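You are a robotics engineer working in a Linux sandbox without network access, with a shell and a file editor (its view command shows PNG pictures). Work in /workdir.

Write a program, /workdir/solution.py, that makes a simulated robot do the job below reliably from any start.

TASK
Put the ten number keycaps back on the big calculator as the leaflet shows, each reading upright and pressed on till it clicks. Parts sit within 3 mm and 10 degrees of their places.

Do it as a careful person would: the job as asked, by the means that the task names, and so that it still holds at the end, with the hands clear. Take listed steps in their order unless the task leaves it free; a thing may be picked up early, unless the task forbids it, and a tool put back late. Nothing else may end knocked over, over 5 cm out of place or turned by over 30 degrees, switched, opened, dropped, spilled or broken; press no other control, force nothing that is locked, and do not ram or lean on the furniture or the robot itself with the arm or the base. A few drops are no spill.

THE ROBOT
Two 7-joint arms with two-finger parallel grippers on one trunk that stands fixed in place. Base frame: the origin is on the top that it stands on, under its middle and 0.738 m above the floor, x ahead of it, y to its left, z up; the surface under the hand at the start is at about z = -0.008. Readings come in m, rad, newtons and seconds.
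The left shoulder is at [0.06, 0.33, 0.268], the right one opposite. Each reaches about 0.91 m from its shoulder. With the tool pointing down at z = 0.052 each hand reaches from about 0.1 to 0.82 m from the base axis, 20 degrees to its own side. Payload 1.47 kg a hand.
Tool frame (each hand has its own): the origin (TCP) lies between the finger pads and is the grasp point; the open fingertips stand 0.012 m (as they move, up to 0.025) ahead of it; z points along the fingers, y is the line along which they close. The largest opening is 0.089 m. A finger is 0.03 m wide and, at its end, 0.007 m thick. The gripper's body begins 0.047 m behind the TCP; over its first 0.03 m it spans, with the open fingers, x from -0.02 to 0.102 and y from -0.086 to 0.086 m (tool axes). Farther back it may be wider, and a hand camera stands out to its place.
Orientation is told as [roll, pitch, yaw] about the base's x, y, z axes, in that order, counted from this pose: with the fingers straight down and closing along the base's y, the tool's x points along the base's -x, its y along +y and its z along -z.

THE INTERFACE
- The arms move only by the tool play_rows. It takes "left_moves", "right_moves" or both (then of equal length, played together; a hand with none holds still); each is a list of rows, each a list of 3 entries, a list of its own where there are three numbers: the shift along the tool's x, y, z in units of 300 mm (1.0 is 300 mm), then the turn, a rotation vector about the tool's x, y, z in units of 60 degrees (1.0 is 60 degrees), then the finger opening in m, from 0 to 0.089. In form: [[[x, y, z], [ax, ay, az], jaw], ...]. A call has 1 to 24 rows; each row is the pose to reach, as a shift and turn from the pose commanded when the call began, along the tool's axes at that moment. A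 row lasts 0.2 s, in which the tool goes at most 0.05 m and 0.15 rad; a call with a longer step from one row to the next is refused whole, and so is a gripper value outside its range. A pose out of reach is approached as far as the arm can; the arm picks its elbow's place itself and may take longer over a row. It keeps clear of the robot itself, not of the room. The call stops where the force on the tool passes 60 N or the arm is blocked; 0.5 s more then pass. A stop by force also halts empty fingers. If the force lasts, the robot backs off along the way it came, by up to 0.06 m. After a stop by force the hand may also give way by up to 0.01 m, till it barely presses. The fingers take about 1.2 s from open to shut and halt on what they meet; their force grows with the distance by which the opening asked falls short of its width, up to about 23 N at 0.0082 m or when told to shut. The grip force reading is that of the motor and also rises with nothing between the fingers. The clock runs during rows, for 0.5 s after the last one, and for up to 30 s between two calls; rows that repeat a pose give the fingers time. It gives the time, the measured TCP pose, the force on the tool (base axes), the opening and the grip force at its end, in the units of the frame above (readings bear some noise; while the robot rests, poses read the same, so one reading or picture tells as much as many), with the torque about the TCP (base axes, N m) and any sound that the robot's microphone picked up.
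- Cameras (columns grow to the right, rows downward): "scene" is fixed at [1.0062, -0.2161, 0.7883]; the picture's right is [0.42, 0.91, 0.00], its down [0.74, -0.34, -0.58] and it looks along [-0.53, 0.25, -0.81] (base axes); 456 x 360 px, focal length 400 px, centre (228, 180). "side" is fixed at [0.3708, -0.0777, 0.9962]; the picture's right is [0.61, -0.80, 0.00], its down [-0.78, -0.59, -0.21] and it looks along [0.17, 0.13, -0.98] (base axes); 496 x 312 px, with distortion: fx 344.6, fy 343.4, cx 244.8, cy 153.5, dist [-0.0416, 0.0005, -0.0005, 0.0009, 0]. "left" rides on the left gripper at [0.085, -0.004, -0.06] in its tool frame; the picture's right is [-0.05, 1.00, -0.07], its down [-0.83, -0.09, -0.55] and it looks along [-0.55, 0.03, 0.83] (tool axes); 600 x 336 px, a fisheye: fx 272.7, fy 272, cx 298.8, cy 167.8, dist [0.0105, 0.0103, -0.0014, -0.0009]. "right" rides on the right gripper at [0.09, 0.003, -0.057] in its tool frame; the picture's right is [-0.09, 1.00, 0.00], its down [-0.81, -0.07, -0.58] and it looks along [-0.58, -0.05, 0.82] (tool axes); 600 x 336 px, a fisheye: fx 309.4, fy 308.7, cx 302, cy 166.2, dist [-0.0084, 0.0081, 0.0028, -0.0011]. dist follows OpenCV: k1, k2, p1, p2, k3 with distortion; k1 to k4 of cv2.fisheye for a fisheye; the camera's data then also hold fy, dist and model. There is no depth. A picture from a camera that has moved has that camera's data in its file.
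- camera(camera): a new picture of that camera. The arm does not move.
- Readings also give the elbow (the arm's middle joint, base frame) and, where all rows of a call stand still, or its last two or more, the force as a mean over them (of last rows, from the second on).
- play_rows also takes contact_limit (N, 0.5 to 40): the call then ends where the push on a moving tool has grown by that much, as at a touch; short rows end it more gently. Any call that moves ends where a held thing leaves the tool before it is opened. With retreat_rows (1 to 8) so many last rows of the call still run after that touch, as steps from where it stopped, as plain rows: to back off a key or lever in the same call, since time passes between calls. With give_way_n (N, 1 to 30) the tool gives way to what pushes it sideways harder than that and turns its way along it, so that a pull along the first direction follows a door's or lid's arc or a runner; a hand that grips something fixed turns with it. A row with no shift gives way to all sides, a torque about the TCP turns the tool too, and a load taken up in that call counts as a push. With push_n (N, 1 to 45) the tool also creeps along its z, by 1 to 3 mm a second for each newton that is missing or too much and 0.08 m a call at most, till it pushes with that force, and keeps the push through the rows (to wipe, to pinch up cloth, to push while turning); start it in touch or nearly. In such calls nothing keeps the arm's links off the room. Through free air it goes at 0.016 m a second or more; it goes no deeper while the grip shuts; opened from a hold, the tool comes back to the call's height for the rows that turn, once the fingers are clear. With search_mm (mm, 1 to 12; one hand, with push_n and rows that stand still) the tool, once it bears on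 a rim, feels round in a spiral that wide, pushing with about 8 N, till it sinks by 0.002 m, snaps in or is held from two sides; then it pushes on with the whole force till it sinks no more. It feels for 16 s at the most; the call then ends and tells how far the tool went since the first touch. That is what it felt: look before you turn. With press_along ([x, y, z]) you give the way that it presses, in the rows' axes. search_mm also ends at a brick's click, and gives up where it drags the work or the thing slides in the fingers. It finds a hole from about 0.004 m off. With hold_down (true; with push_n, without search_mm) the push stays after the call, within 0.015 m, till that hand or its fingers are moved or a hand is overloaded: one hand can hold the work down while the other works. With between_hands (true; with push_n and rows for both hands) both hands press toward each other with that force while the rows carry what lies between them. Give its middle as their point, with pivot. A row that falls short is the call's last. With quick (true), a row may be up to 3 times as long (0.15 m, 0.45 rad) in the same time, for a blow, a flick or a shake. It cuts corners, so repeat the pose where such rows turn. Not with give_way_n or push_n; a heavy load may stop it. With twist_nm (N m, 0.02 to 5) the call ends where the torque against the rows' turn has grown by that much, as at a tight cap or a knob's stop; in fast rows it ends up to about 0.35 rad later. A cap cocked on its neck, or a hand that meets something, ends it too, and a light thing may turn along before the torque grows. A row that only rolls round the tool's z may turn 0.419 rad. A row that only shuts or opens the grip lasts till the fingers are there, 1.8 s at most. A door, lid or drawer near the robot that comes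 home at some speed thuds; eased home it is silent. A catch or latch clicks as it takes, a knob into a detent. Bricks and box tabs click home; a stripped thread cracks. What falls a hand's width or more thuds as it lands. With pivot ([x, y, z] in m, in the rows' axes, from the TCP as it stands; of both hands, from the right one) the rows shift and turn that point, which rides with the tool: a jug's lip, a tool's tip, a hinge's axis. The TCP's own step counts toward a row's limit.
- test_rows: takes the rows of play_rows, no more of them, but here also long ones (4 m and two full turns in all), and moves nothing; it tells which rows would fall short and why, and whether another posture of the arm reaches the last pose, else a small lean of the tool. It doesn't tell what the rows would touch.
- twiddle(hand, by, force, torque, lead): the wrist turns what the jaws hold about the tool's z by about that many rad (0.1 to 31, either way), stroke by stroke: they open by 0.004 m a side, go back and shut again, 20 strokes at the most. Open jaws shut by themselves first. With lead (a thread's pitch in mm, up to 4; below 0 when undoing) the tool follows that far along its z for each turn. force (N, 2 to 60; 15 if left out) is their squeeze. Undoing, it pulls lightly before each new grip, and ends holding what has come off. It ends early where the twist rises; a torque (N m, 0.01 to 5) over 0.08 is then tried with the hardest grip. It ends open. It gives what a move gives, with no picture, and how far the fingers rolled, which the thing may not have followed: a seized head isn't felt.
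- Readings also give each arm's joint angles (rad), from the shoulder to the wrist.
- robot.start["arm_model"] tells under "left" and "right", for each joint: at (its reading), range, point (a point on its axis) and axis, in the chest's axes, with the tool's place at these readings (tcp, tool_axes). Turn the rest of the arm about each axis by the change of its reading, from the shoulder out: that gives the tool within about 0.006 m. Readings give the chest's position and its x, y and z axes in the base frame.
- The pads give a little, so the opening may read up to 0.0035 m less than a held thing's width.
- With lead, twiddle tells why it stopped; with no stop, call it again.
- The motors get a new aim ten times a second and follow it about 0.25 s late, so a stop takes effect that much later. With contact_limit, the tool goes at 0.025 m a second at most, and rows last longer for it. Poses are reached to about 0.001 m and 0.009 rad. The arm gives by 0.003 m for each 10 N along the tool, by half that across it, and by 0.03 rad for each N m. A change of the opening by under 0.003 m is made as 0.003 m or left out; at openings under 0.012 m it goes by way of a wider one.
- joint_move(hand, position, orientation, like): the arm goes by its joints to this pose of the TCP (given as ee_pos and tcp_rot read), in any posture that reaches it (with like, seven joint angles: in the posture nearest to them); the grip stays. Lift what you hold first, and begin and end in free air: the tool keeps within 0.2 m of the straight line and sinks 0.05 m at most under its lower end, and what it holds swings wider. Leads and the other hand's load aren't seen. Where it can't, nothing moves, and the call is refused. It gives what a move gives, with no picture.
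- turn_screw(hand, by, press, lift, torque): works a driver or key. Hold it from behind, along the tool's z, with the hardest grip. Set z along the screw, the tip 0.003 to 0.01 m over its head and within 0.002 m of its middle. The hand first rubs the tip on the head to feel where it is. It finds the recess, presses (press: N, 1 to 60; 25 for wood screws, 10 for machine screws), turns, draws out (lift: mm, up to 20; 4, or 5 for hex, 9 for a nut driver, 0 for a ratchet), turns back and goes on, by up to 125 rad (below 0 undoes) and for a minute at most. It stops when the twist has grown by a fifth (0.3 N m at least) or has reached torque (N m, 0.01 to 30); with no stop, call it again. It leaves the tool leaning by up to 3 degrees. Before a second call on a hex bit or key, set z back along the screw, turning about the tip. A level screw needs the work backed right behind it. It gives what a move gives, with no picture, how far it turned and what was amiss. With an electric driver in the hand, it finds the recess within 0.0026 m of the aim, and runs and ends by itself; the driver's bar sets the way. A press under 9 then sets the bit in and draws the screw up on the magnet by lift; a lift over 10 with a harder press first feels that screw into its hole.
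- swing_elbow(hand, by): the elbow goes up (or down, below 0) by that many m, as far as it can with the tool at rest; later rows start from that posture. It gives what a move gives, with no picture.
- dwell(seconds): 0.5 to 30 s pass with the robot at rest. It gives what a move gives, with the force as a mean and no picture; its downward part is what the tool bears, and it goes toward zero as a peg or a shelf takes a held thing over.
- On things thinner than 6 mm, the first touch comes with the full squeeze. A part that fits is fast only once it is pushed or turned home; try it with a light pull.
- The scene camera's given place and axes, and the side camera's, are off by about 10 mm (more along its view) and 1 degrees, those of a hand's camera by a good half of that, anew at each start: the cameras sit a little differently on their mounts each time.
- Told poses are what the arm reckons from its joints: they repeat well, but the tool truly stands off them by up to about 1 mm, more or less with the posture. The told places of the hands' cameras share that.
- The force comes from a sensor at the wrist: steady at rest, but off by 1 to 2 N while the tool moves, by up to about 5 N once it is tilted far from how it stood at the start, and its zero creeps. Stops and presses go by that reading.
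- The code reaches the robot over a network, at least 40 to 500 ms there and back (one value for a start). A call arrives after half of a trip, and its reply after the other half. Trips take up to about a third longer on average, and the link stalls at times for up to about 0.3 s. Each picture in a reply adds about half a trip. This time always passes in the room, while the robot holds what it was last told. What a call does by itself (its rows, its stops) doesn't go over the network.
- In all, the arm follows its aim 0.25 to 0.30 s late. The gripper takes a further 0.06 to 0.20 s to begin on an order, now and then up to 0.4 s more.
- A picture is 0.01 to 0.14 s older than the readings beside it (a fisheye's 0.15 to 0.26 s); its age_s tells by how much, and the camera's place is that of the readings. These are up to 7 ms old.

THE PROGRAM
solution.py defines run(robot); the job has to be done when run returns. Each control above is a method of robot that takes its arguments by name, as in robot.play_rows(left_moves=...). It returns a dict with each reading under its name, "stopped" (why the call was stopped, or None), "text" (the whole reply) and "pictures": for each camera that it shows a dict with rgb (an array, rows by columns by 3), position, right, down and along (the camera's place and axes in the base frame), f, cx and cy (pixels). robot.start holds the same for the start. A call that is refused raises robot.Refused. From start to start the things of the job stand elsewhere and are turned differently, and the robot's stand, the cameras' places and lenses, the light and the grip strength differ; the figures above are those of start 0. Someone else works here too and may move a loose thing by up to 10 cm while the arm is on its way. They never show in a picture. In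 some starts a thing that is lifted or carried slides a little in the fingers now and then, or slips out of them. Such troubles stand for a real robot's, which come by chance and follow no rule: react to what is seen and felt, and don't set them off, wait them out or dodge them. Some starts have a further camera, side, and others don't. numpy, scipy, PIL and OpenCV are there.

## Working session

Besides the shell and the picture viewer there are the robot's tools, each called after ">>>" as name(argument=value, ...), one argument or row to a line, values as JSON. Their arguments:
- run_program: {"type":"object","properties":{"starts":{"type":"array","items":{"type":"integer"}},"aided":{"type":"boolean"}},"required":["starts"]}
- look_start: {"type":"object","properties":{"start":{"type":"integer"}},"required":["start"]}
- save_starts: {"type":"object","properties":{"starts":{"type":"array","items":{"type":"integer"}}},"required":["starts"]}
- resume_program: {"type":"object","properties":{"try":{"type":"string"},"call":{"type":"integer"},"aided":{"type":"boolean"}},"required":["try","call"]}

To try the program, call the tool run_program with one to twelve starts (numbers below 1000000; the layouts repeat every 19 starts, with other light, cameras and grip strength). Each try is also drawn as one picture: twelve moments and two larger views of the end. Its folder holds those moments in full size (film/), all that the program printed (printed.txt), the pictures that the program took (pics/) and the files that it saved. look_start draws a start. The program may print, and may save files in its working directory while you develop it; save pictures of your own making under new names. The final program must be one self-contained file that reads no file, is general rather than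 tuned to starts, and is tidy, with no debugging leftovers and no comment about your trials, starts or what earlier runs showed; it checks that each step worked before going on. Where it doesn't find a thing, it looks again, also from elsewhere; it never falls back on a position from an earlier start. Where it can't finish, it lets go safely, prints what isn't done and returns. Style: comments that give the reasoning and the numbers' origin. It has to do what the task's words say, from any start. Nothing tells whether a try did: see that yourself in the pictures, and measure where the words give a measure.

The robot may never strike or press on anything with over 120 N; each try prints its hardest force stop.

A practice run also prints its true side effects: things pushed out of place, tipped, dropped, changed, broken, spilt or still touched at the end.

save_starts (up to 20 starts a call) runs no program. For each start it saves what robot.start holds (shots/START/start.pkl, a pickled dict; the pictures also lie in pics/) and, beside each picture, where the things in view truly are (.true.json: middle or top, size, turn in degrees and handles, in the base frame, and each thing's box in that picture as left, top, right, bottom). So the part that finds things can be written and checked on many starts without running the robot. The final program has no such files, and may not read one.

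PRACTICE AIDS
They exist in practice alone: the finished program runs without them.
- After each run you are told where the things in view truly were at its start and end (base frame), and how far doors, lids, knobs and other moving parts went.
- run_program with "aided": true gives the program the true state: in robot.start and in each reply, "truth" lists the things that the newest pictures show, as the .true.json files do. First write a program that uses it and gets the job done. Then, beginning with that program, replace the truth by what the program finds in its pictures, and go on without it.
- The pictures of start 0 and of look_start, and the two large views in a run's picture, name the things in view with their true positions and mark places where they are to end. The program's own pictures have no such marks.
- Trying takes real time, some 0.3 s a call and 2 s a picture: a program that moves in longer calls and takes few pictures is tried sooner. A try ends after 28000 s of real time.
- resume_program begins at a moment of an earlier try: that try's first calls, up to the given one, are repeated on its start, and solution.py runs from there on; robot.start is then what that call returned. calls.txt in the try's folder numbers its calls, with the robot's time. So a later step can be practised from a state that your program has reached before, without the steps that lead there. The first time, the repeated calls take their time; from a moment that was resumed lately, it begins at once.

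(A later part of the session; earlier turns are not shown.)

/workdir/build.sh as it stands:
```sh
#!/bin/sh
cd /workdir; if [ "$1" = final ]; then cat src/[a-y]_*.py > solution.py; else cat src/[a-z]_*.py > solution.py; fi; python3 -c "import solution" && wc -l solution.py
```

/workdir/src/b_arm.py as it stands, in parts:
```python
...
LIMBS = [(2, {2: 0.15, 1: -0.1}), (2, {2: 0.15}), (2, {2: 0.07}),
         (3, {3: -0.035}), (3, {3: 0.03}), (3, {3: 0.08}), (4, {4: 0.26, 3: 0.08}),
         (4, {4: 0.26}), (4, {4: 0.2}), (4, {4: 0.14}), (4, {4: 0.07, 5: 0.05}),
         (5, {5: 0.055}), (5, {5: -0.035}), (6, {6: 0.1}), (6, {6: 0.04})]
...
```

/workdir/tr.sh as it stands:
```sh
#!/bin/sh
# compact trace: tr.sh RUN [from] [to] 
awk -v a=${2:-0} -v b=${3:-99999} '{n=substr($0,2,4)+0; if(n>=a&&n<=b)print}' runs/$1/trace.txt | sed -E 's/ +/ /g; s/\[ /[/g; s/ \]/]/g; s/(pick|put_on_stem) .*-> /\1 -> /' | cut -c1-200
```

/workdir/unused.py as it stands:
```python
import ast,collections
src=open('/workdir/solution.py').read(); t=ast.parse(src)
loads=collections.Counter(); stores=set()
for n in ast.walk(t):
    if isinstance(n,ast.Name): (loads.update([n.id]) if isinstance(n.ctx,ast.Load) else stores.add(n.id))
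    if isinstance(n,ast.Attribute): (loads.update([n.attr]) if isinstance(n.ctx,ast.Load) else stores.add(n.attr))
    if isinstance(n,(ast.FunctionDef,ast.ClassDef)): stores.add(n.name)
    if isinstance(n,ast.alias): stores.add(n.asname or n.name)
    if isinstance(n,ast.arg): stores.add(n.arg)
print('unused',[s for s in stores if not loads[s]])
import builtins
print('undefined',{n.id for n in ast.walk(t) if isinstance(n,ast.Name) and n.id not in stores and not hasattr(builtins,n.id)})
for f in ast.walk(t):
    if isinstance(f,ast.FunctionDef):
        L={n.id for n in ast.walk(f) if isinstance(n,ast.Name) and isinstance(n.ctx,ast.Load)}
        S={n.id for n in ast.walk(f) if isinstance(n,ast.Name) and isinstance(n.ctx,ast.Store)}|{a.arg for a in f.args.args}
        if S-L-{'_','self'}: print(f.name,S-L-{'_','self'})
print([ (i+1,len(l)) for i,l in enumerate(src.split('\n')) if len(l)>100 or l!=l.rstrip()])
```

View /tmp/o4.png

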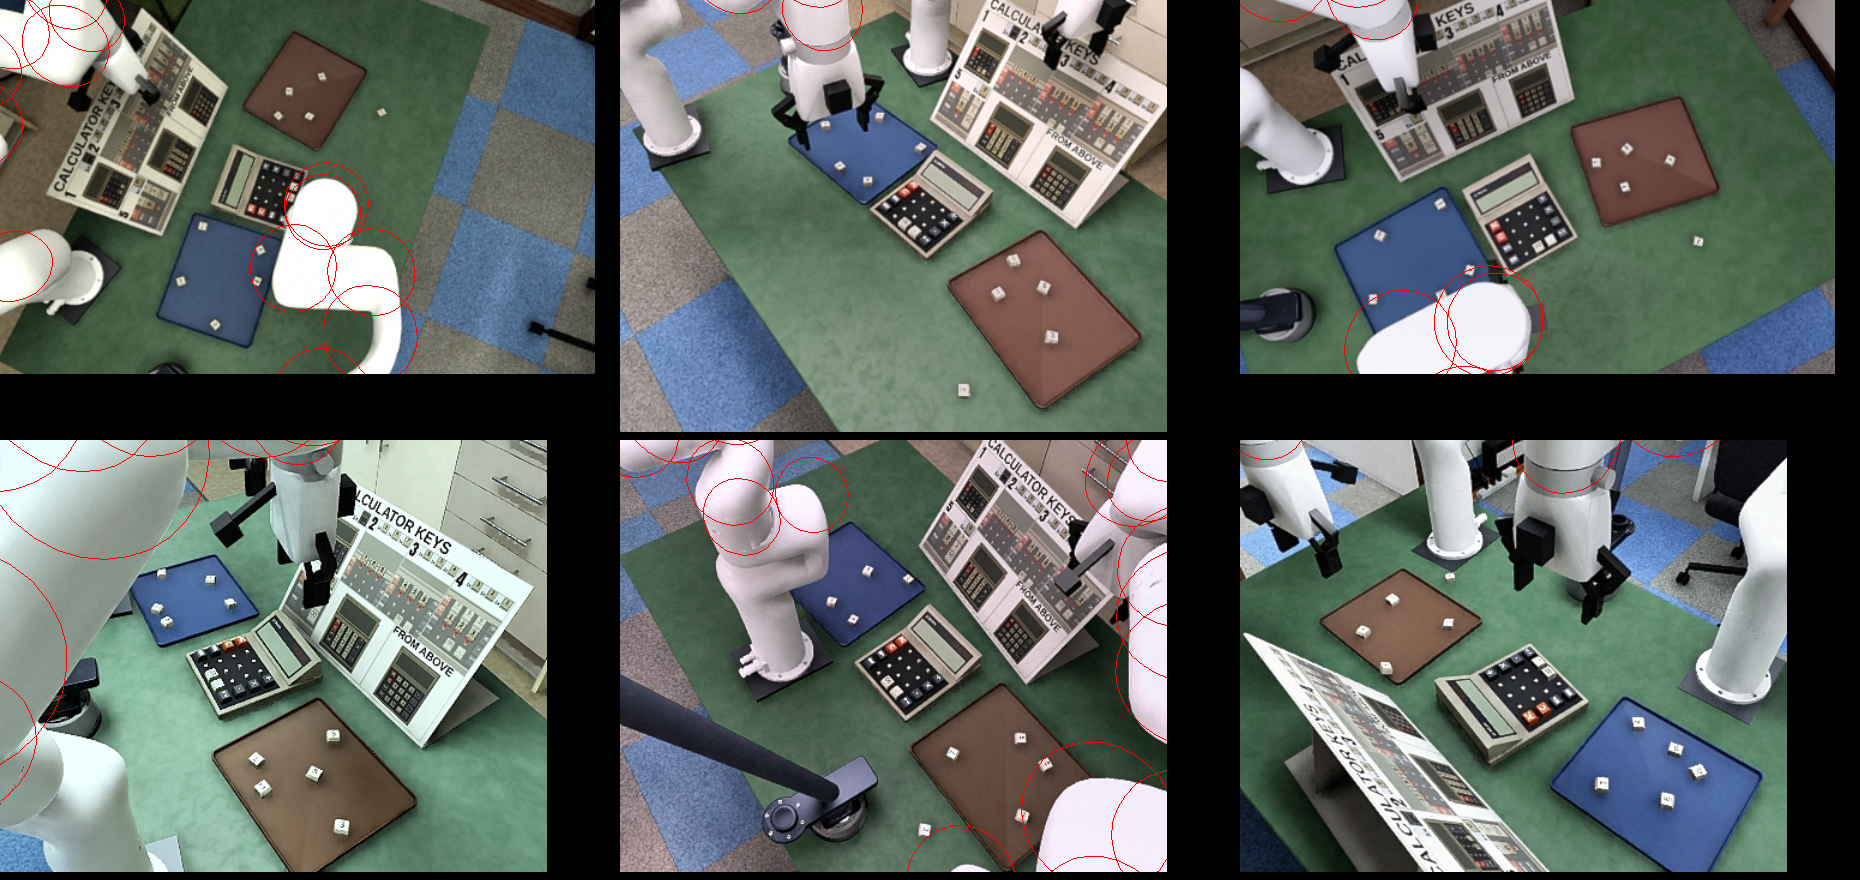

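>>> run_program(
  starts=[304000,418019,427538,437057,446576,456012,465513,475014,484515,494016,503517,513018],
  aided=false,
)

```text
start 304000: the program ran to its end; ended at 1003 s after 643 calls; force stops 0; side effects: none; picture: runs/043_start304000/film.png
truly, at the start (base frame, m): big desk calculator middle [0.495, 0.112, 0.02], turned 19.0 degrees; number keycap middle [0.376, 0.022, 0.003], turned -114.0 degrees; number keycap middle [0.314, -0.016, 0.003], turned -166.0 degrees; number keycap middle [0.337, 0.168, 0.003], turned -67.0 degrees; number keycap middle [0.205, 0.126, 0.003], turned -33.0 degrees; number keycap middle [0.177, 0.0, 0.003], turned -100.0 degrees; number keycap middle [0.721, 0.131, 0.003], turned 97.0 degrees; number keycap middle [0.843, -0.01, -0.001], turned 154.0 degrees; number keycap middle [0.674, 0.195, 0.003], turned 81.0 degrees; number keycap middle [0.745, 0.213, 0.003], turned 34.0 degrees; number keycap middle [0.829, 0.17, 0.003], turned 51.0 degrees; blue keycap tray middle [0.267, 0.056, -0.002], turned 20.0 degrees; calculator leaflet middle [0.432, 0.386, 0.125], turned 16.0 degrees
truly, at the end (base frame, m): big desk calculator middle [0.495, 0.112, 0.02], turned 19.0 degrees; number keycap middle [0.476, 0.081, 0.018], turned 19.0 degrees; number keycap middle [0.52, 0.124, 0.018], turned 19.0 degrees; number keycap middle [0.485, 0.056, 0.018], turned 19.0 degrees; number keycap middle [0.528, 0.099, 0.018], turned 19.0 degrees; number keycap middle [0.493, 0.031, 0.018], turned 19.0 degrees; number keycap middle [0.468, 0.106, 0.018], turned 18.0 degrees; number keycap middle [0.511, 0.065, 0.018], turned 20.0 degrees; number keycap middle [0.502, 0.09, 0.018], turned 19.0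 degrees; number keycap middle [0.494, 0.115, 0.018], turned 18.0 degrees; number keycap middle [0.537, 0.074, 0.018], turned 19.0 degrees
All ten keycaps are on.
gap (0.042, 421) filled 10 real 1070 pics 96 fails {} laid 2

start 418019: the program ran to its end; ended at 1152 s after 673 calls; force stops 0; side effects: none; picture: runs/043_start418019/film.png
truly, at the start (base frame, m): big desk calculator middle [0.495, 0.112, 0.02], turned 19.0 degrees; number keycap middle [0.376, 0.022, 0.003], turned -114.0 degrees; number keycap middle [0.314, -0.016, 0.003], turned -166.0 degrees; number keycap middle [0.337, 0.168, 0.003], turned -67.0 degrees; number keycap middle [0.205, 0.126, 0.003], turned -33.0 degrees; number keycap middle [0.177, 0.0, 0.003], turned -100.0 degrees; number keycap middle [0.721, 0.131, 0.003], turned 97.0 degrees; number keycap middle [0.843, -0.01, -0.001], turned 154.0 degrees; number keycap middle [0.674, 0.195, 0.003], turned 81.0 degrees; number keycap middle [0.745, 0.213, 0.003], turned 34.0 degrees; number keycap middle [0.829, 0.17, 0.003], turned 51.0 degrees; calculator leaflet middle [0.432, 0.386, 0.125], turned 16.0 degrees; blue keycap tray middle [0.267, 0.056, -0.002], turned 20.0 degrees
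truly, at the end (base frame, m): big desk calculator middle [0.495, 0.112, 0.02], turned 19.0 degrees; number keycap middle [0.476, 0.081, 0.018], turned 19.0 degrees; number keycap middle [0.52, 0.124, 0.018], turned 19.0 degrees; number keycap middle [0.485, 0.056, 0.018], turned 20.0 degrees; number keycap middle [0.528, 0.099, 0.018], turned 18.0 degrees; number keycap middle [0.493, 0.031, 0.018], turned 19.0 degrees; number keycap middle [0.468, 0.106, 0.018], turned 19.0 degrees; number keycap middle [0.511, 0.065, 0.018], turned 19.0 degrees; number keycap middle [0.502, 0.09, 0.018], turned 18.0 degrees; number keycap middle [0.494, 0.115, 0.018], turned 19.0 degrees; number keycap middle [0.537, 0.074, 0.018], turned 19.0 degrees
All ten keycaps are on.
gap (0.042, 520) filled 10 real 1267 pics 95 fails {'transfer': 2} laid 2

start 427538: the program ran to its end; ended at 1015 s after 619 calls; force stops 0; side effects: none; picture: runs/043_start427538/film.png
truly, at the start (base frame, m): big desk calculator middle [0.495, 0.112, 0.02], turned 19.0 degrees; number keycap middle [0.376, 0.022, 0.003], turned -114.0 degrees; number keycap middle [0.314, -0.016, 0.003], turned -166.0 degrees; number keycap middle [0.337, 0.168, 0.003], turned -67.0 degrees; number keycap middle [0.205, 0.126, 0.003], turned -33.0 degrees; number keycap middle [0.177, 0.0, 0.003], turned -100.0 degrees; number keycap middle [0.721, 0.131, 0.003], turned 97.0 degrees; number keycap middle [0.843, -0.01, -0.001], turned 154.0 degrees; number keycap middle [0.674, 0.195, 0.003], turned 81.0 degrees; number keycap middle [0.745, 0.213, 0.003], turned 34.0 degrees; number keycap middle [0.83, 0.17, 0.003], turned 51.0 degrees; calculator leaflet middle [0.432, 0.386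, 0.125], turned 16.0 degrees; blue keycap tray middle [0.267, 0.056, -0.002], turned 20.0 degrees
truly, at the end (base frame, m): big desk calculator middle [0.495, 0.112, 0.02], turned 19.0 degrees; number keycap middle [0.476, 0.081, 0.018], turned 19.0 degrees; number keycap middle [0.52, 0.124, 0.018], turned 20.0 degrees; number keycap middle [0.485, 0.056, 0.018], turned 19.0 degrees; number keycap middle [0.528, 0.099, 0.018], turned 19.0 degrees; number keycap middle [0.493, 0.031, 0.018], turned 19.0 degrees; number keycap middle [0.468, 0.106, 0.018], turned 21.0 degrees; number keycap middle [0.511, 0.065, 0.018], turned 19.0 degrees; number keycap middle [0.502, 0.09, 0.018], turned 19.0 degrees; number keycap middle [0.494, 0.115, 0.018], turned 19.0 degrees; number keycap middle [0.537, 0.074, 0.018], turned 17.0 degrees
All ten keycaps are on.
gap (0.04, 473) filled 10 real 1118 pics 93 fails {} laid 2

start 437057: the program ran to its end; ended at 1079 s after 705 calls; force stops 0; side effects: none; picture: runs/043_start437057/film.png
truly, at the start (base frame, m): big desk calculator middle [0.495, 0.112, 0.02], turned 19.0 degrees; number keycap middle [0.376, 0.022, 0.003], turned -114.0 degrees; number keycap middle [0.314, -0.016, 0.003], turned -166.0 degrees; number keycap middle [0.337, 0.168, 0.003], turned -67.0 degrees; number keycap middle [0.205, 0.126, 0.003], turned -33.0 degrees; number keycap middle [0.177, 0.0, 0.003], turned -100.0 degrees; number keycap middle [0.721, 0.131, 0.003], turned 97.0 degrees; number keycap middle [0.843, -0.01, -0.001], turned 154.0 degrees; number keycap middle [0.674, 0.195, 0.003], turned 81.0 degrees; number keycap middle [0.745, 0.213, 0.003], turned 34.0 degrees; number keycap middle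 [0.829, 0.17, 0.003], turned 51.0 degrees; calculator leaflet middle [0.432, 0.386, 0.125], turned 16.0 degrees; blue keycap tray middle [0.267, 0.056, -0.002], turned 20.0 degrees
truly, at the end (base frame, m): big desk calculator middle [0.495, 0.112, 0.02], turned 19.0 degrees; number keycap middle [0.476, 0.081, 0.018], turned 19.0 degrees; number keycap middle [0.52, 0.124, 0.018], turned 19.0 degrees; number keycap middle [0.485, 0.056, 0.018], turned 19.0 degrees; number keycap middle [0.528, 0.099, 0.018], turned 19.0 degrees; number keycap middle [0.493, 0.031, 0.018], turned 19.0 degrees; number keycap middle [0.468, 0.106, 0.018], turned 19.0 degrees; number keycap middle [0.511, 0.065, 0.018], turned 19.0 degrees; number keycap middle [0.502, 0.09, 0.018], turned 19.0 degrees; number keycap middle [0.494, 0.115, 0.018], turned 18.0 degrees; number keycap middle [0.537, 0.074, 0.018], turned 19.0 degrees
All ten keycaps are on.
gap (0.041, 476) filled 10 real 1177 pics 103 fails {'pick': 1} laid 3

start 446576: the program ran to its end; ended at 1109 s after 710 calls; force stops 0; side effects: none; picture: runs/043_start446576/film.png
truly, at the start (base frame, m): big desk calculator middle [0.495, 0.112, 0.02], turned 19.0 degrees; number keycap middle [0.376, 0.022, 0.003], turned -114.0 degrees; number keycap middle [0.314, -0.016, 0.003], turned -166.0 degrees; number keycap middle [0.337, 0.168, 0.003], turned -67.0 degrees; number keycap middle [0.205, 0.126, 0.003], turned -33.0 degrees; number keycap middle [0.177, 0.0, 0.003], turned -100.0 degrees; number keycap middle [0.721, 0.131, 0.003], turned 97.0 degrees; number keycap middle [0.843, -0.01, -0.001], turned 154.0 degrees; number keycap middle [0.674, 0.195, 0.003], turned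 81.0 degrees; number keycap middle [0.745, 0.213, 0.003], turned 34.0 degrees; number keycap middle [0.829, 0.17, 0.003], turned 51.0 degrees; calculator leaflet middle [0.432, 0.386, 0.125], turned 16.0 degrees; blue keycap tray middle [0.267, 0.056, -0.002], turned 20.0 degrees; brown keycap tray middle [0.777, 0.186, -0.002], turned 6.0 degrees
truly, at the end (base frame, m): big desk calculator middle [0.495, 0.112, 0.02], turned 19.0 degrees; number keycap middle [0.476, 0.081, 0.018], turned 19.0 degrees; number keycap middle [0.52, 0.124, 0.018], turned 20.0 degrees; number keycap middle [0.485, 0.056, 0.018], turned 19.0 degrees; number keycap middle [0.528, 0.099, 0.018], turned 19.0 degrees; number keycap middle [0.493, 0.031, 0.018], turned 19.0 degrees; number keycap middle [0.468, 0.106, 0.018], turned 18.0 degrees; number keycap middle [0.511, 0.065, 0.018], turned 20.0 degrees; number keycap middle [0.502, 0.09, 0.018], turned 19.0 degrees; number keycap middle [0.494, 0.115, 0.018], turned 20.0 degrees; number keycap middle [0.537, 0.074, 0.018], turned 19.0 degrees
All ten keycaps are on.
gap (0.043, 438) filled 10 real 1193 pics 109 fails {'put_on_stem': 2, 'pick': 1} laid 4

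start 456012: the program ran to its end; ended at 1176 s after 713 calls; force stops 0; side effects: none; picture: runs/043_start456012/film.png
truly, at the start (base frame, m): big desk calculator middle [0.295, 0.086, 0.024], turned -117.0 degrees; number keycap middle [0.282, 0.276, 0.014], turned 54.0 degrees; number keycap middle [0.416, 0.353, 0.006], turned 27.0 degrees; number keycap middle [0.392, 0.228, 0.006], turned 70.0 degrees; number keycap middle [0.456, 0.227, 0.006], turned -153.0 degrees; number keycap middle [0.466, 0.343, 0.006], turned 80.0 degrees; number keycap middle [0.131, -0.015, 0.006], turned 80.0 degrees; number keycap middle [0.078, -0.113, 0.006], turned -146.0 degrees; number keycap middle [0.248, -0.093, 0.006], turned -27.0 degrees; number keycap middle [0.191, -0.211, 0.006], turned -78.0 degrees; number keycap middle [0.076, -0.162, 0.006], turned 57.0 degrees; calculator leaflet middle [0.513, -0.03, 0.128], turned -120.0 degrees; blue keycap tray middle [0.44, 0.292, 0.002], turned -134.0 degrees; brown keycap tray middle [0.146, -0.109, 0.002], turned -122.0 degrees
truly, at the end (base frame, m): big desk calculator middle [0.295, 0.085, 0.024], turned -117.0 degrees; number keycap middle [0.286, 0.122, 0.023], turned -116.0 degrees; number keycap middle [0.284, 0.059, 0.023], turned -117.0 degrees; number keycap middle [0.262, 0.135, 0.023], turned -116.0 degrees; number keycap middle [0.26, 0.071, 0.023], turned -117.0 degrees; number keycap middle [0.237, 0.147, 0.023], turned -117.0 degrees; number keycap middle [0.311, 0.109, 0.023], turned -117.0 degrees; number keycap middle [0.249, 0.109, 0.023], turned -116.0 degrees; number keycap middle [0.273, 0.097, 0.023], turned -117.0 degrees; number keycap middle [0.298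, 0.084, 0.023], turned -117.0 degrees; number keycap middle [0.236, 0.084, 0.023], turned -117.0 degrees
All ten keycaps are on.
gap (0.049, 325) filled 10 real 1255 pics 102 fails {'refused': 1, 'reach': 2, 'descend': 1, 'transfer': 1, 'pick': 1} laid 3

start 465513: the program ran to its end; ended at 974 s after 637 calls; force stops 0; side effects: none; picture: runs/043_start465513/film.png
truly, at the start (base frame, m): big desk calculator middle [0.316, -0.002, 0.029], turned -104.0 degrees; number keycap middle [0.3, 0.227, 0.01], turned -147.0 degrees; number keycap middle [0.306, 0.272, 0.01], turned 161.0 degrees; number keycap middle [0.386, 0.182, 0.01], turned 118.0 degrees; number keycap middle [0.402, 0.244, 0.01], turned 30.0 degrees; number keycap middle [0.376, 0.343, 0.01], turned 75.0 degrees; number keycap middle [0.219, -0.187, 0.01], turned -81.0 degrees; number keycap middle [0.196, -0.309, 0.01], turned -87.0 degrees; number keycap middle [0.375, -0.184, 0.01], turned 147.0 degrees; number keycap middle [0.373, -0.25, 0.01], turned 155.0 degrees; number keycap middle [0.258, -0.354, 0.01], turned -64.0 degrees; brown keycap tray middle [0.294, -0.275, 0.005], turned -89.0 degrees; blue keycap tray middle [0.388, 0.293, 0.005], turned -99.0 degrees; calculator leaflet middle [0.607, -0.053, 0.132], turned -101.0 degrees
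truly, at the end (base frame, m): big desk calculator middle [0.316, -0.002, 0.029], turned -104.0 degrees; number keycap middle [0.299, 0.033, 0.027], turned -104.0 degrees; number keycap middle [0.312, -0.032, 0.027], turned -104.0 degrees; number keycap middle [0.271, 0.04, 0.027], turned -104.0 degrees; number keycap middle [0.284, -0.025, 0.027], turned -104.0 degrees; number keycap middle [0.243, 0.047, 0.027], turned -104.0 degrees; number keycap middle [0.326, 0.026, 0.027], turned -104.0 degrees; number keycap middle [0.263, 0.011, 0.027], turned -104.0 degrees; number keycap middle [0.291, 0.004, 0.027], turned -103.0 degrees; number keycap middle [0.319, -0.003, 0.027], turned -103.0 degrees; number keycap middle [0.256, -0.017, 0.027], turned -104.0 degrees
All ten keycaps are on.
gap (0.06, 10) filled 10 real 1050 pics 93 fails {} laid 2

start 475014: the program ran to its end; ended at 1074 s after 705 calls; force stops 0; side effects: none; picture: runs/043_start475014/film.png
truly, at the start (base frame, m): big desk calculator middle [0.28, 0.08, 0.024], turned -80.0 degrees; number keycap middle [0.202, 0.247, 0.005], turned -170.0 degrees; number keycap middle [0.183, 0.306, 0.005], turned 92.0 degrees; number keycap middle [0.34, 0.283, 0.005], turned -75.0 degrees; number keycap middle [0.301, 0.326, 0.005], turned 59.0 degrees; number keycap middle [0.21, 0.412, 0.005], turned -171.0 degrees; number keycap middle [0.273, -0.058, 0.005], turned 114.0 degrees; number keycap middle [0.252, -0.189, 0.005], turned 11.0 degrees; number keycap middle [0.341, -0.091, 0.005], turned 41.0 degrees; number keycap middle [0.393, -0.198, 0.005], turned -79.0 degrees; number keycap middle [0.329, -0.254, 0.005], turned -26.0 degrees; calculator leaflet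 middle [0.571, 0.129, 0.126], turned -88.0 degrees; blue keycap tray middle [0.253, 0.345, 0.0], turned -76.0 degrees; brown keycap tray middle [0.347, -0.159, 0.0], turned -80.0 degrees
truly, at the end (base frame, m): big desk calculator middle [0.28, 0.08, 0.024], turned -80.0 degrees; number keycap middle [0.249, 0.105, 0.023], turned -80.0 degrees; number keycap middle [0.289, 0.05, 0.023], turned -79.0 degrees; number keycap middle [0.22, 0.1, 0.023], turned -81.0 degrees; number keycap middle [0.26, 0.045, 0.023], turned -80.0 degrees; number keycap middle [0.192, 0.095, 0.023], turned -80.0 degrees; number keycap middle [0.278, 0.11, 0.023], turned -81.0 degrees; number keycap middle [0.226, 0.07, 0.023], turned -81.0 degrees; number keycap middle [0.254, 0.075, 0.023], turned -80.0 degrees; number keycap middle [0.283, 0.08, 0.023], turned -79.0 degrees; number keycap middle [0.231, 0.04, 0.023], turned -83.0 degrees
All ten keycaps are on.
gap (0.059, 204) filled 10 real 1164 pics 106 fails {'put_on_stem': 1} laid 4

start 484515: the program ran to its end; ended at 1242 s after 802 calls; force stops 0; side effects: none; picture: runs/043_start484515/film.png
truly, at the start (base frame, m): big desk calculator middle [0.328, -0.073, 0.026], turned -84.0 degrees; number keycap middle [0.216, 0.023, 0.004], turned -85.0 degrees; number keycap middle [0.184, 0.123, 0.008], turned 73.0 degrees; number keycap middle [0.343, 0.104, 0.008], turned 50.0 degrees; number keycap middle [0.216, 0.181, 0.008], turned -84.0 degrees; number keycap middle [0.194, 0.254, 0.008], turned -30.0 degrees; number keycap middle [0.271, -0.263, 0.008], turned -159.0 degrees; number keycap middle [0.285, -0.332, 0.008], turned 28.0 degrees; number keycap middle [0.329, -0.235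, 0.008], turned -73.0 degrees; number keycap middle [0.347, -0.285, 0.008], turned 162.0 degrees; number keycap middle [0.327, -0.362, 0.008], turned -161.0 degrees; calculator leaflet middle [0.546, -0.033, 0.13], turned -81.0 degrees; brown keycap tray middle [0.353, -0.305, 0.003], turned -80.0 degrees; blue keycap tray middle [0.251, 0.186, 0.003], turned -72.0 degrees
truly, at the end (base frame, m): big desk calculator middle [0.328, -0.074, 0.026], turned -84.0 degrees; number keycap middle [0.301, -0.048, 0.025], turned -84.0 degrees; number keycap middle [0.335, -0.103, 0.025], turned -84.0 degrees; number keycap middle [0.273, -0.051, 0.025], turned -84.0 degrees; number keycap middle [0.307, -0.106, 0.025], turned -84.0 degrees; number keycap middle [0.246, -0.054, 0.025], turned -85.0 degrees; number keycap middle [0.328, -0.045, 0.025], turned -84.0 degrees; number keycap middle [0.276, -0.08, 0.025], turned -84.0 degrees; number keycap middle [0.304, -0.077, 0.025], turned -82.0 degrees; number keycap middle [0.332, -0.074, 0.025], turned -83.0 degrees; number keycap middle [0.279, -0.109, 0.025], turned -84.0 degrees
All ten keycaps are on.
gap (0.06, 10) filled 10 real 1359 pics 113 fails {'pick': 1, 'refused': 2, 'reach': 1, 'descend': 1, 'transfer': 1} laid 4

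start 494016: the program ran to its end; ended at 1589 s after 891 calls; force stops 0; side effects: none; picture: runs/043_start494016/film.png
truly, at the start (base frame, m): big desk calculator middle [0.301, 0.047, 0.023], turned -87.0 degrees; number keycap middle [0.214, 0.242, 0.005], turned -163.0 degrees; number keycap middle [0.212, 0.295, 0.005], turned 79.0 degrees; number keycap middle [0.355, 0.244, 0.005], turned -42.0 degrees; number keycap middle [0.421, 0.238, 0.001], turned -163.0 degrees; number keycap middle [0.225, 0.427, 0.005], turned -151.0 degrees; number keycap middle [0.234, -0.115, 0.005], turned -111.0 degrees; number keycap middle [0.206, -0.148, 0.005], turned 56.0 degrees; number keycap middle [0.317, -0.081, 0.005], turned -1.0 degrees; number keycap middle [0.298, -0.147, 0.005], turned -158.0 degrees; number keycap middle [0.25, -0.252, 0.005], turned 16.0 degrees; calculator leaflet middle [0.556, -0.019, 0.128], turned -81.0 degrees; brown keycap tray middle [0.296, -0.183, 0.001], turned -89.0 degrees; blue keycap tray middle [0.279, 0.326, 0.001], turned -86.0 degrees
truly, at the end (base frame, m): big desk calculator middle [0.301, 0.044, 0.023], turned -85.0 degrees; number keycap middle [0.275, 0.069, 0.021], turned -85.0 degrees; number keycap middle [0.306, 0.017, 0.021], turned -85.0 degrees; number keycap middle [0.249, 0.067, 0.021], turned -86.0 degrees; number keycap middle [0.28, 0.014, 0.021], turned -85.0 degrees; number keycap middle [0.222, 0.065, 0.021], turned -86.0 degrees; number keycap middle [0.302, 0.072, 0.021], turned -86.0 degrees; number keycap middle [0.251, 0.04, 0.021], turned -86.0 degrees; number keycap middle [0.277, 0.042, 0.021], turned -82.0 degrees; number keycap middle [0.304, 0.044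, 0.021], turned -85.0 degrees; number keycap middle [0.253, 0.012, 0.021], turned -85.0 degrees
All ten keycaps are on.
gap (0.049, 384) filled 10 real 1669 pics 128 fails {'find_held': 2, 'put_on_stem': 2} laid 7

start 503517: the program ran to its end; ended at 1098 s after 618 calls; force stops 0; side effects: none; picture: runs/043_start503517/film.png
truly, at the start (base frame, m): big desk calculator middle [0.301, 0.059, 0.023], turned -97.0 degrees; number keycap middle [0.222, 0.201, 0.005], turned -125.0 degrees; number keycap middle [0.246, 0.335, 0.005], turned 82.0 degrees; number keycap middle [0.374, 0.258, 0.005], turned 113.0 degrees; number keycap middle [0.379, 0.367, 0.005], turned 98.0 degrees; number keycap middle [0.301, 0.37, 0.005], turned -160.0 degrees; number keycap middle [0.236, -0.156, 0.005], turned 176.0 degrees; number keycap middle [0.102, -0.226, 0.001], turned 82.0 degrees; number keycap middle [0.354, -0.132, 0.005], turned 155.0 degrees; number keycap middle [0.343, -0.179, 0.005], turned 146.0 degrees; number keycap middle [0.278, -0.276, 0.005], turned 169.0 degrees; calculator leaflet middle [0.57, 0.04, 0.126], turned -95.0 degrees; brown keycap tray middle [0.295, -0.2, 0.0], turned -92.0 degrees; blue keycap tray middle [0.308, 0.305, 0.0], turned -94.0 degrees
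truly, at the end (base frame, m): big desk calculator middle [0.301, 0.059, 0.023], turned -97.0 degrees; number keycap middle [0.281, 0.09, 0.021], turned -102.0 degrees; number keycap middle [0.301, 0.03, 0.021], turned -98.0 degrees; number keycap middle [0.253, 0.094, 0.021], turned -98.0 degrees; number keycap middle [0.273, 0.033, 0.021], turned -97.0 degrees; number keycap middle [0.226, 0.098, 0.021], turned -97.0 degrees; number keycap middle [0.308, 0.087, 0.021], turned -97.0 degrees; number keycap middle [0.249, 0.065, 0.021], turned -97.0 degrees; number keycap middle [0.277, 0.062, 0.021], turned -97.0 degrees; number keycap middle [0.304, 0.058, 0.021], turned -97.0 degrees; number keycap middle [0.246, 0.037, 0.021], turned -97.0 degrees
All ten keycaps are on.
gap (0.06, 10) filled 10 real 1152 pics 93 fails {} laid 2

start 513018: the program ran to its end; ended at 962 s after 605 calls; force stops 0; side effects: none; picture: runs/043_start513018/film.png
truly, at the start (base frame, m): big desk calculator middle [0.312, -0.094, 0.027], turned -82.0 degrees; number keycap middle [0.339, 0.143, 0.009], turned -28.0 degrees; number keycap middle [0.252, 0.096, 0.009], turned 94.0 degrees; number keycap middle [0.283, 0.222, 0.009], turned 17.0 degrees; number keycap middle [0.203, 0.175, 0.009], turned -39.0 degrees; number keycap middle [0.258, 0.319, 0.005], turned -149.0 degrees; number keycap middle [0.313, -0.262, 0.009], turned 32.0 degrees; number keycap middle [0.291, -0.34, 0.009], turned 4.0 degrees; number keycap middle [0.405, -0.208, 0.009], turned -73.0 degrees; number keycap middle [0.441, -0.33, 0.009], turned 73.0 degrees; number keycap middle [0.35, -0.392, 0.009], turned -145.0 degrees; calculator leaflet middle [0.538, 0.067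, 0.131], turned -72.0 degrees; brown keycap tray middle [0.383, -0.328, 0.004], turned -72.0 degrees; blue keycap tray middle [0.254, 0.171, 0.004], turned 16.0 degrees
truly, at the end (base frame, m): big desk calculator middle [0.312, -0.094, 0.027], turned -82.0 degrees; number keycap middle [0.284, -0.069, 0.026], turned -83.0 degrees; number keycap middle [0.318, -0.121, 0.026], turned -82.0 degrees; number keycap middle [0.257, -0.073, 0.026], turned -83.0 degrees; number keycap middle [0.292, -0.125, 0.026], turned -83.0 degrees; number keycap middle [0.23, -0.076, 0.026], turned -83.0 degrees; number keycap middle [0.311, -0.066, 0.026], turned -80.0 degrees; number keycap middle [0.261, -0.101, 0.026], turned -83.0 degrees; number keycap middle [0.288, -0.097, 0.026], turned -82.0 degrees; number keycap middle [0.315, -0.094, 0.026], turned -82.0 degrees; number keycap middle [0.265, -0.129, 0.026], turned -82.0 degrees
All ten keycaps are on.
gap (0.059, 165) filled 10 real 1037 pics 87 fails {} laid 1
```

```bash
cd /workdir && grep -c "LEANT\|LIMBS DO\|GAP " runs/043_*/trace.txt | tr '\n' ' '; echo; sh tr.sh 043_start418019 | grep -B3 -A3 "transfer.*False"; echo ------; sh tr.sh 043_start494016 | grep "track_keypad\|put_on_stem\|find_held.*None\|HEARD\|STOPPED\|TEXT" | cut -c1-130
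```

```text
runs/043_start304000/trace.txt:0 runs/043_start418019/trace.txt:0 runs/043_start427538/trace.txt:0 runs/043_start437057/trace.txt:0 runs/043_start446576/trace.txt:0 runs/043_start456012/trace.txt:0 runs/043_start465513/trace.txt:0 runs/043_start475014/trace.txt:0 runs/043_start484515/trace.txt:0 runs/043_start494016/trace.txt:0 runs/043_start503517/trace.txt:0 runs/043_start513018/trace.txt:0 
[166 327s v 35] transfer -> True left T[790.3 186.6 64.]y-0.0[0.3 0.8 -0.1 1.5 -0.1 0.2 0.4]
[168 328s v 36] look left -> view T[790.3 186.8 64.1]y0.1 F[0.3 -0.4 -0.3] w34.1
[168 328s v 36] find_face_up -> Cap(3 0.98 sup0.67 m0.88 at[828.3 171. 3.] tilt0 yaw50) 
[171 337s v 36] transfer -> False left T[807. 166.8 74.1]y150.0[0.2 -0.6 0. 2.4 -0.2 0.8 0.3]
[173 343s v 36] transfer -> False left T[794.5 197.2 93.5]y120.0[0.3 -0.6 -0. 2.4 -0.2 0.8 0.3]
[174 346s v 36] transfer -> True left T[745.7 100.7 151.5]y-150.0[0.4 0.9 -0. 1. -0.2 1.1 -2.2]
[176 348s v 37] look left -> view T[745.2 100.9 151.5]y-149.7 F[0.2 -0.2 -0.2] w34.1
[176 348s v 37] identify [0.828 0.172 0.008] view -> Cap(3 0.92 sup0.58 m0.77 at[828.5 170.9 2.5] tilt0 yaw51) 
------
[38 68s v 9] track_keypad view -> True T[276.3 46.6 -4.2]y-86.8 share 0.99
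[45 81s v 10] track_keypad view -> True T[276.2 46.8 -4.3]y-86.8 share 1.00
[75 132s v 17] track_keypad view -> True T[277.2 45.8 -5.2]y-86.6 share 1.00
[82 146s v 18] track_keypad view -> True T[277.2 45.7 -4.6]y-86.7 share 1.00
[195 356s v 42] track_keypad view -> True T[277. 45.3 -4.6]y-86.8 share 1.00
[200 368s v 43] track_keypad view -> True T[276.3 46.1 -4.3]y-86.8 share 1.00
[203 371s v 44] track_keypad view -> True T[276.1 45.4 -4.3]y-86.8 share 1.00
[207 379s v 45] track_keypad view -> True T[276.8 45.4 -4.6]y-86.8 share 1.00
[279 510s v 57] track_keypad view -> True T[276.5 46. -4.3]y-86.9 share 0.99
[284 520s v 57] put_on_stem -> True 
[286 521s v 58] track_keypad view -> True T[276.3 45.8 -4.3]y-86.9 share 0.95
[294 534s v 58] HEARD snap
[317 578s v 61] track_keypad view -> True T[277.4 46.1 -4.6]y-86.7 share 1.00
[322 588s v 61] put_on_stem -> True 
[324 589s v 62] track_keypad view -> True T[277.3 45.8 -4.6]y-86.7 share 0.92
[334 605s v 62] HEARD snap
[356 643s v 65] track_keypad view -> True T[277.1 45.9 -4.6]y-86.7 share 0.95
[361 651s v 65] put_on_stem -> True 
[363 653s v 66] track_keypad view -> True T[277.2 46.4 -4.6]y-86.6 share 0.89
[374 670s v 66] HEARD snap
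[431 777s v 74] find_held -> None 
[431 777s v 74] put_on_stem -> False 
[468 843s v 79] find_held -> None 
[468 843s v 79] put_on_stem -> False 
[510 920s v 85] track_keypad view -> True T[277.3 45.9 -4.6]y-86.6 share 0.95
[515 929s v 85] put_on_stem -> True 
[517 930s v 86] track_keypad view -> True T[277. 45.8 -4.6]y-86.7 share 0.95
[527 946s v 86] HEARD snap
[550 986s v 89] track_keypad view -> True T[277.1 45.5 -4.6]y-86.7 share 0.91
[555 996s v 89] put_on_stem -> True 
[557 997s v 90] track_keypad view -> True T[277. 44.8 -4.6]y-86.4 share 0.75
[568 1014s v 90] HEARD snap
[627 1126s v 98] track_keypad view -> True T[275.9 45.6 -4.3]y-86.6 share 0.96
[632 1135s v 98] put_on_stem -> True 
[634 1136s v 99] track_keypad view -> True T[275.9 45.4 -4.3]y-86.7 share 0.92
[644 1152s v 99] HEARD snap
[667 1194s v102] track_keypad view -> True T[276.1 45. -4.3]y-86.5 share 0.95
[674 1205s v102] put_on_stem -> True 
[676 1207s v103] track_keypad view -> True T[275.5 45.5 -4.3]y-86.6 share 0.91
[686 1222s v103] HEARD snap
[743 1328s v111] track_keypad view -> True T[276.8 44.7 -4.6]y-86.5 share 0.86
[748 1338s v111] put_on_stem -> True 
[750 1339s v112] track_keypad view -> True T[277.2 41.8 -4.6]y-85.5 share 0.85
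[760 1355s v112] HEARD snap
[781 1394s v115] track_keypad view -> True T[275.5 42.2 -4.3]y-85.7 share 0.81
[788 1406s v115] put_on_stem -> True 
[790 1407s v116] track_keypad view -> True T[275.7 42.7 -4.3]y-85.7 share 0.87
[799 1422s v116] HEARD snap
[856 1530s v124] track_keypad view -> True T[275.6 42.1 -4.3]y-85.7 share 0.86
[861 1539s v124] put_on_stem -> True 
[863 1540s v125] track_keypad view -> True T[275.9 42.1 -4.3]y-85.7 share 0.91
[872 1555s v125] HEARD snap
[879 1565s v126] track_keypad view -> True T[276.4 42. -4.3]y-85.5 share 0.81
[884 1572s v127] track_keypad view -> True T[276. 42.2 -4.3]y-85.6 share 0.75
[889 1582s v128] track_keypad view -> True T[276.5 42.2 -4.3]y-85.5 share 0.71
```

```bash
cd /workdir && ./build.sh final && python3 unused.py; diff /tmp/final_040.py solution.py; grep -n "open(\|pickle\|print(" solution.py; cp solution.py /tmp/final_044.py
```

```text
1909 solution.py
unused ['_', '__init__']
undefined {'error'}
[]
129a130,133
> def slab(height):
>     return box(pose(), [-2, -2, -1], [2, 2, height])
> 
> 
276a281,291
> # Balls that fill an arm from the upper arm to the wrist, traced from pictures.  Each is given
> # by a joint and its distances from it along joints' axes: back toward the shoulder for the even
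> # ones, out to the arm's own side for the odd ones, where the joints' housings stand far out.
> LIMBS = [(2, {2: 0.15, 1: -0.1}), (2, {2: 0.15}), (2, {2: 0.07}),
>          (3, {3: -0.035}), (3, {3: 0.03}), (3, {3: 0.08}), (4, {4: 0.26, 3: 0.08}),
>          (4, {4: 0.26}), (4, {4: 0.2}), (4, {4: 0.14}), (4, {4: 0.07, 5: 0.05}),
>          (5, {5: 0.055}), (5, {5: -0.035}), (6, {6: 0.1}), (6, {6: 0.04})]
> LIMB_RADIUS = 0.05
> LIMB_GAP = 0.012            # the least allowed: corners stick out of the balls by a few mm
> 
> 
345c360
<     def solve(self, poses, q):
---
>     def solve(self, poses, q, boxes=()):
348c363
<         across, or near the robot's own columns."""
---
>         across, or with a limb near the robot's own columns or the boxes."""
366a382,383
>         gap = self.limb_room(q, boxes)
>         cost += 100 * np.maximum(0, 0.05 - gap)
367a385
>         cost[gap < LIMB_GAP] = np.inf
370,374c388,393
<     @staticmethod
<     def limb_points(points):
<         """Points along the middle of the forearm and the wrist, from the joints' points."""
<         forearm = [points[:, 3] + f * (points[:, 5] - points[:, 3]) for f in np.linspace(0, 1, 7)]
<         return np.stack(forearm + [points[:, 6]], 1)
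---
>     def limb_room(self, q, boxes):
>         """Least gap between the arm's limbs and the boxes, for rows of joint angles."""
>         _, points, axes = self.forward(q)
>         balls = [points[:, joint] + self.mirror * sum(by * axes[:, k] for k, by in along.items())
>                  for joint, along in LIMBS]
>         return clearance(np.stack(balls, 1), boxes, LIMB_RADIUS + 0.06) - LIMB_RADIUS
378,381c397,407
<         T, points, _ = self.forward(np.linspace(start, goal, 60))
<         # Forearm and wrist are about 0.1 m thick.
<         return min(clearance(placed(T, hand_points(self.opening)), boxes).min(),
<                    clearance(self.limb_points(points), boxes, 0.11).min() - 0.05)
---
>         q = np.linspace(start, goal, 60)
>         hand = placed(self.forward(q)[0], hand_points(self.opening))
>         return min(clearance(hand, boxes).min(), self.limb_room(q, boxes).min())
> 
>     def limbs_pass(self, path, boxes):
>         """Whether the limbs would stay clear of the boxes in rows through these poses.  There
>         the robot places the elbow itself, turning its joints as little as `solve` does."""
>         q = [self.joints]
>         for T in path:
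>             q.append(self.solve([T], q[-1:])[0][0])
>         return self.limb_room(np.array(q[1:]), boxes).min() > LIMB_GAP
386c412,413
<         limbs = self.limb_points(points)[..., :2]
---
>         forearm = np.linspace(points[:, 3], points[:, 5], 7, axis=1)
>         limbs = np.concatenate([forearm, points[:, 6:]], 1)[..., :2]
395c422
<     def postures(self, poses):
---
>     def postures(self, poses, boxes=()):
408c435
<         q, cost = self.solve(goals, seeds)
---
>         q, cost = self.solve(goals, seeds, boxes)
927a955,960
>     def bulky_boxes(self):
>         """What an arm's limbs could meet.  No sensor stops them there, unlike the hand."""
>         if self.leaflet is None:
>             return self.obstacles()
>         return self.leaflet_boxes() + [self.case_box(DISPLAY_HIGH), slab(self.table + 0.02)]
> 
931,932c964,965
<             return [box(pose(), [-2, -2, -1], [2, 2, 0.275])]
<         boxes = [box(pose(), [-2, -2, -1], [2, 2, self.table]), self.case_box()]
---
>             return [slab(0.275)]
>         boxes = [slab(self.table), self.case_box()]
1108a1142,1143
>         if not arm.limbs_pass(between(above, T, 0.06), self.desk.bulky_boxes()):
>             return False
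1138c1173
<             if room.min() > 0.005:
---
>             if room.min() > 0.005 and arm.limbs_pass(way[::6], self.desk.bulky_boxes()):
1155c1190
<             q, cost = arm.postures(poses)
---
>             q, cost = arm.postures(poses, self.desk.bulky_boxes())
1238,1239c1273,1274
<     q, cost = arm.postures(hovers)
<     cost = np.maximum(cost, arm.solve(poses, q)[1])
---
>     q, cost = arm.postures(hovers, desk.bulky_boxes())
>     cost = np.maximum(cost, arm.solve(poses, q, desk.bulky_boxes())[1])
1900:        print(f"Stopped: {error}.")
1907:        print("Not done: these keycaps are not on:", *job.left_to_do())
1909:        print("All ten keycaps are on.")
```

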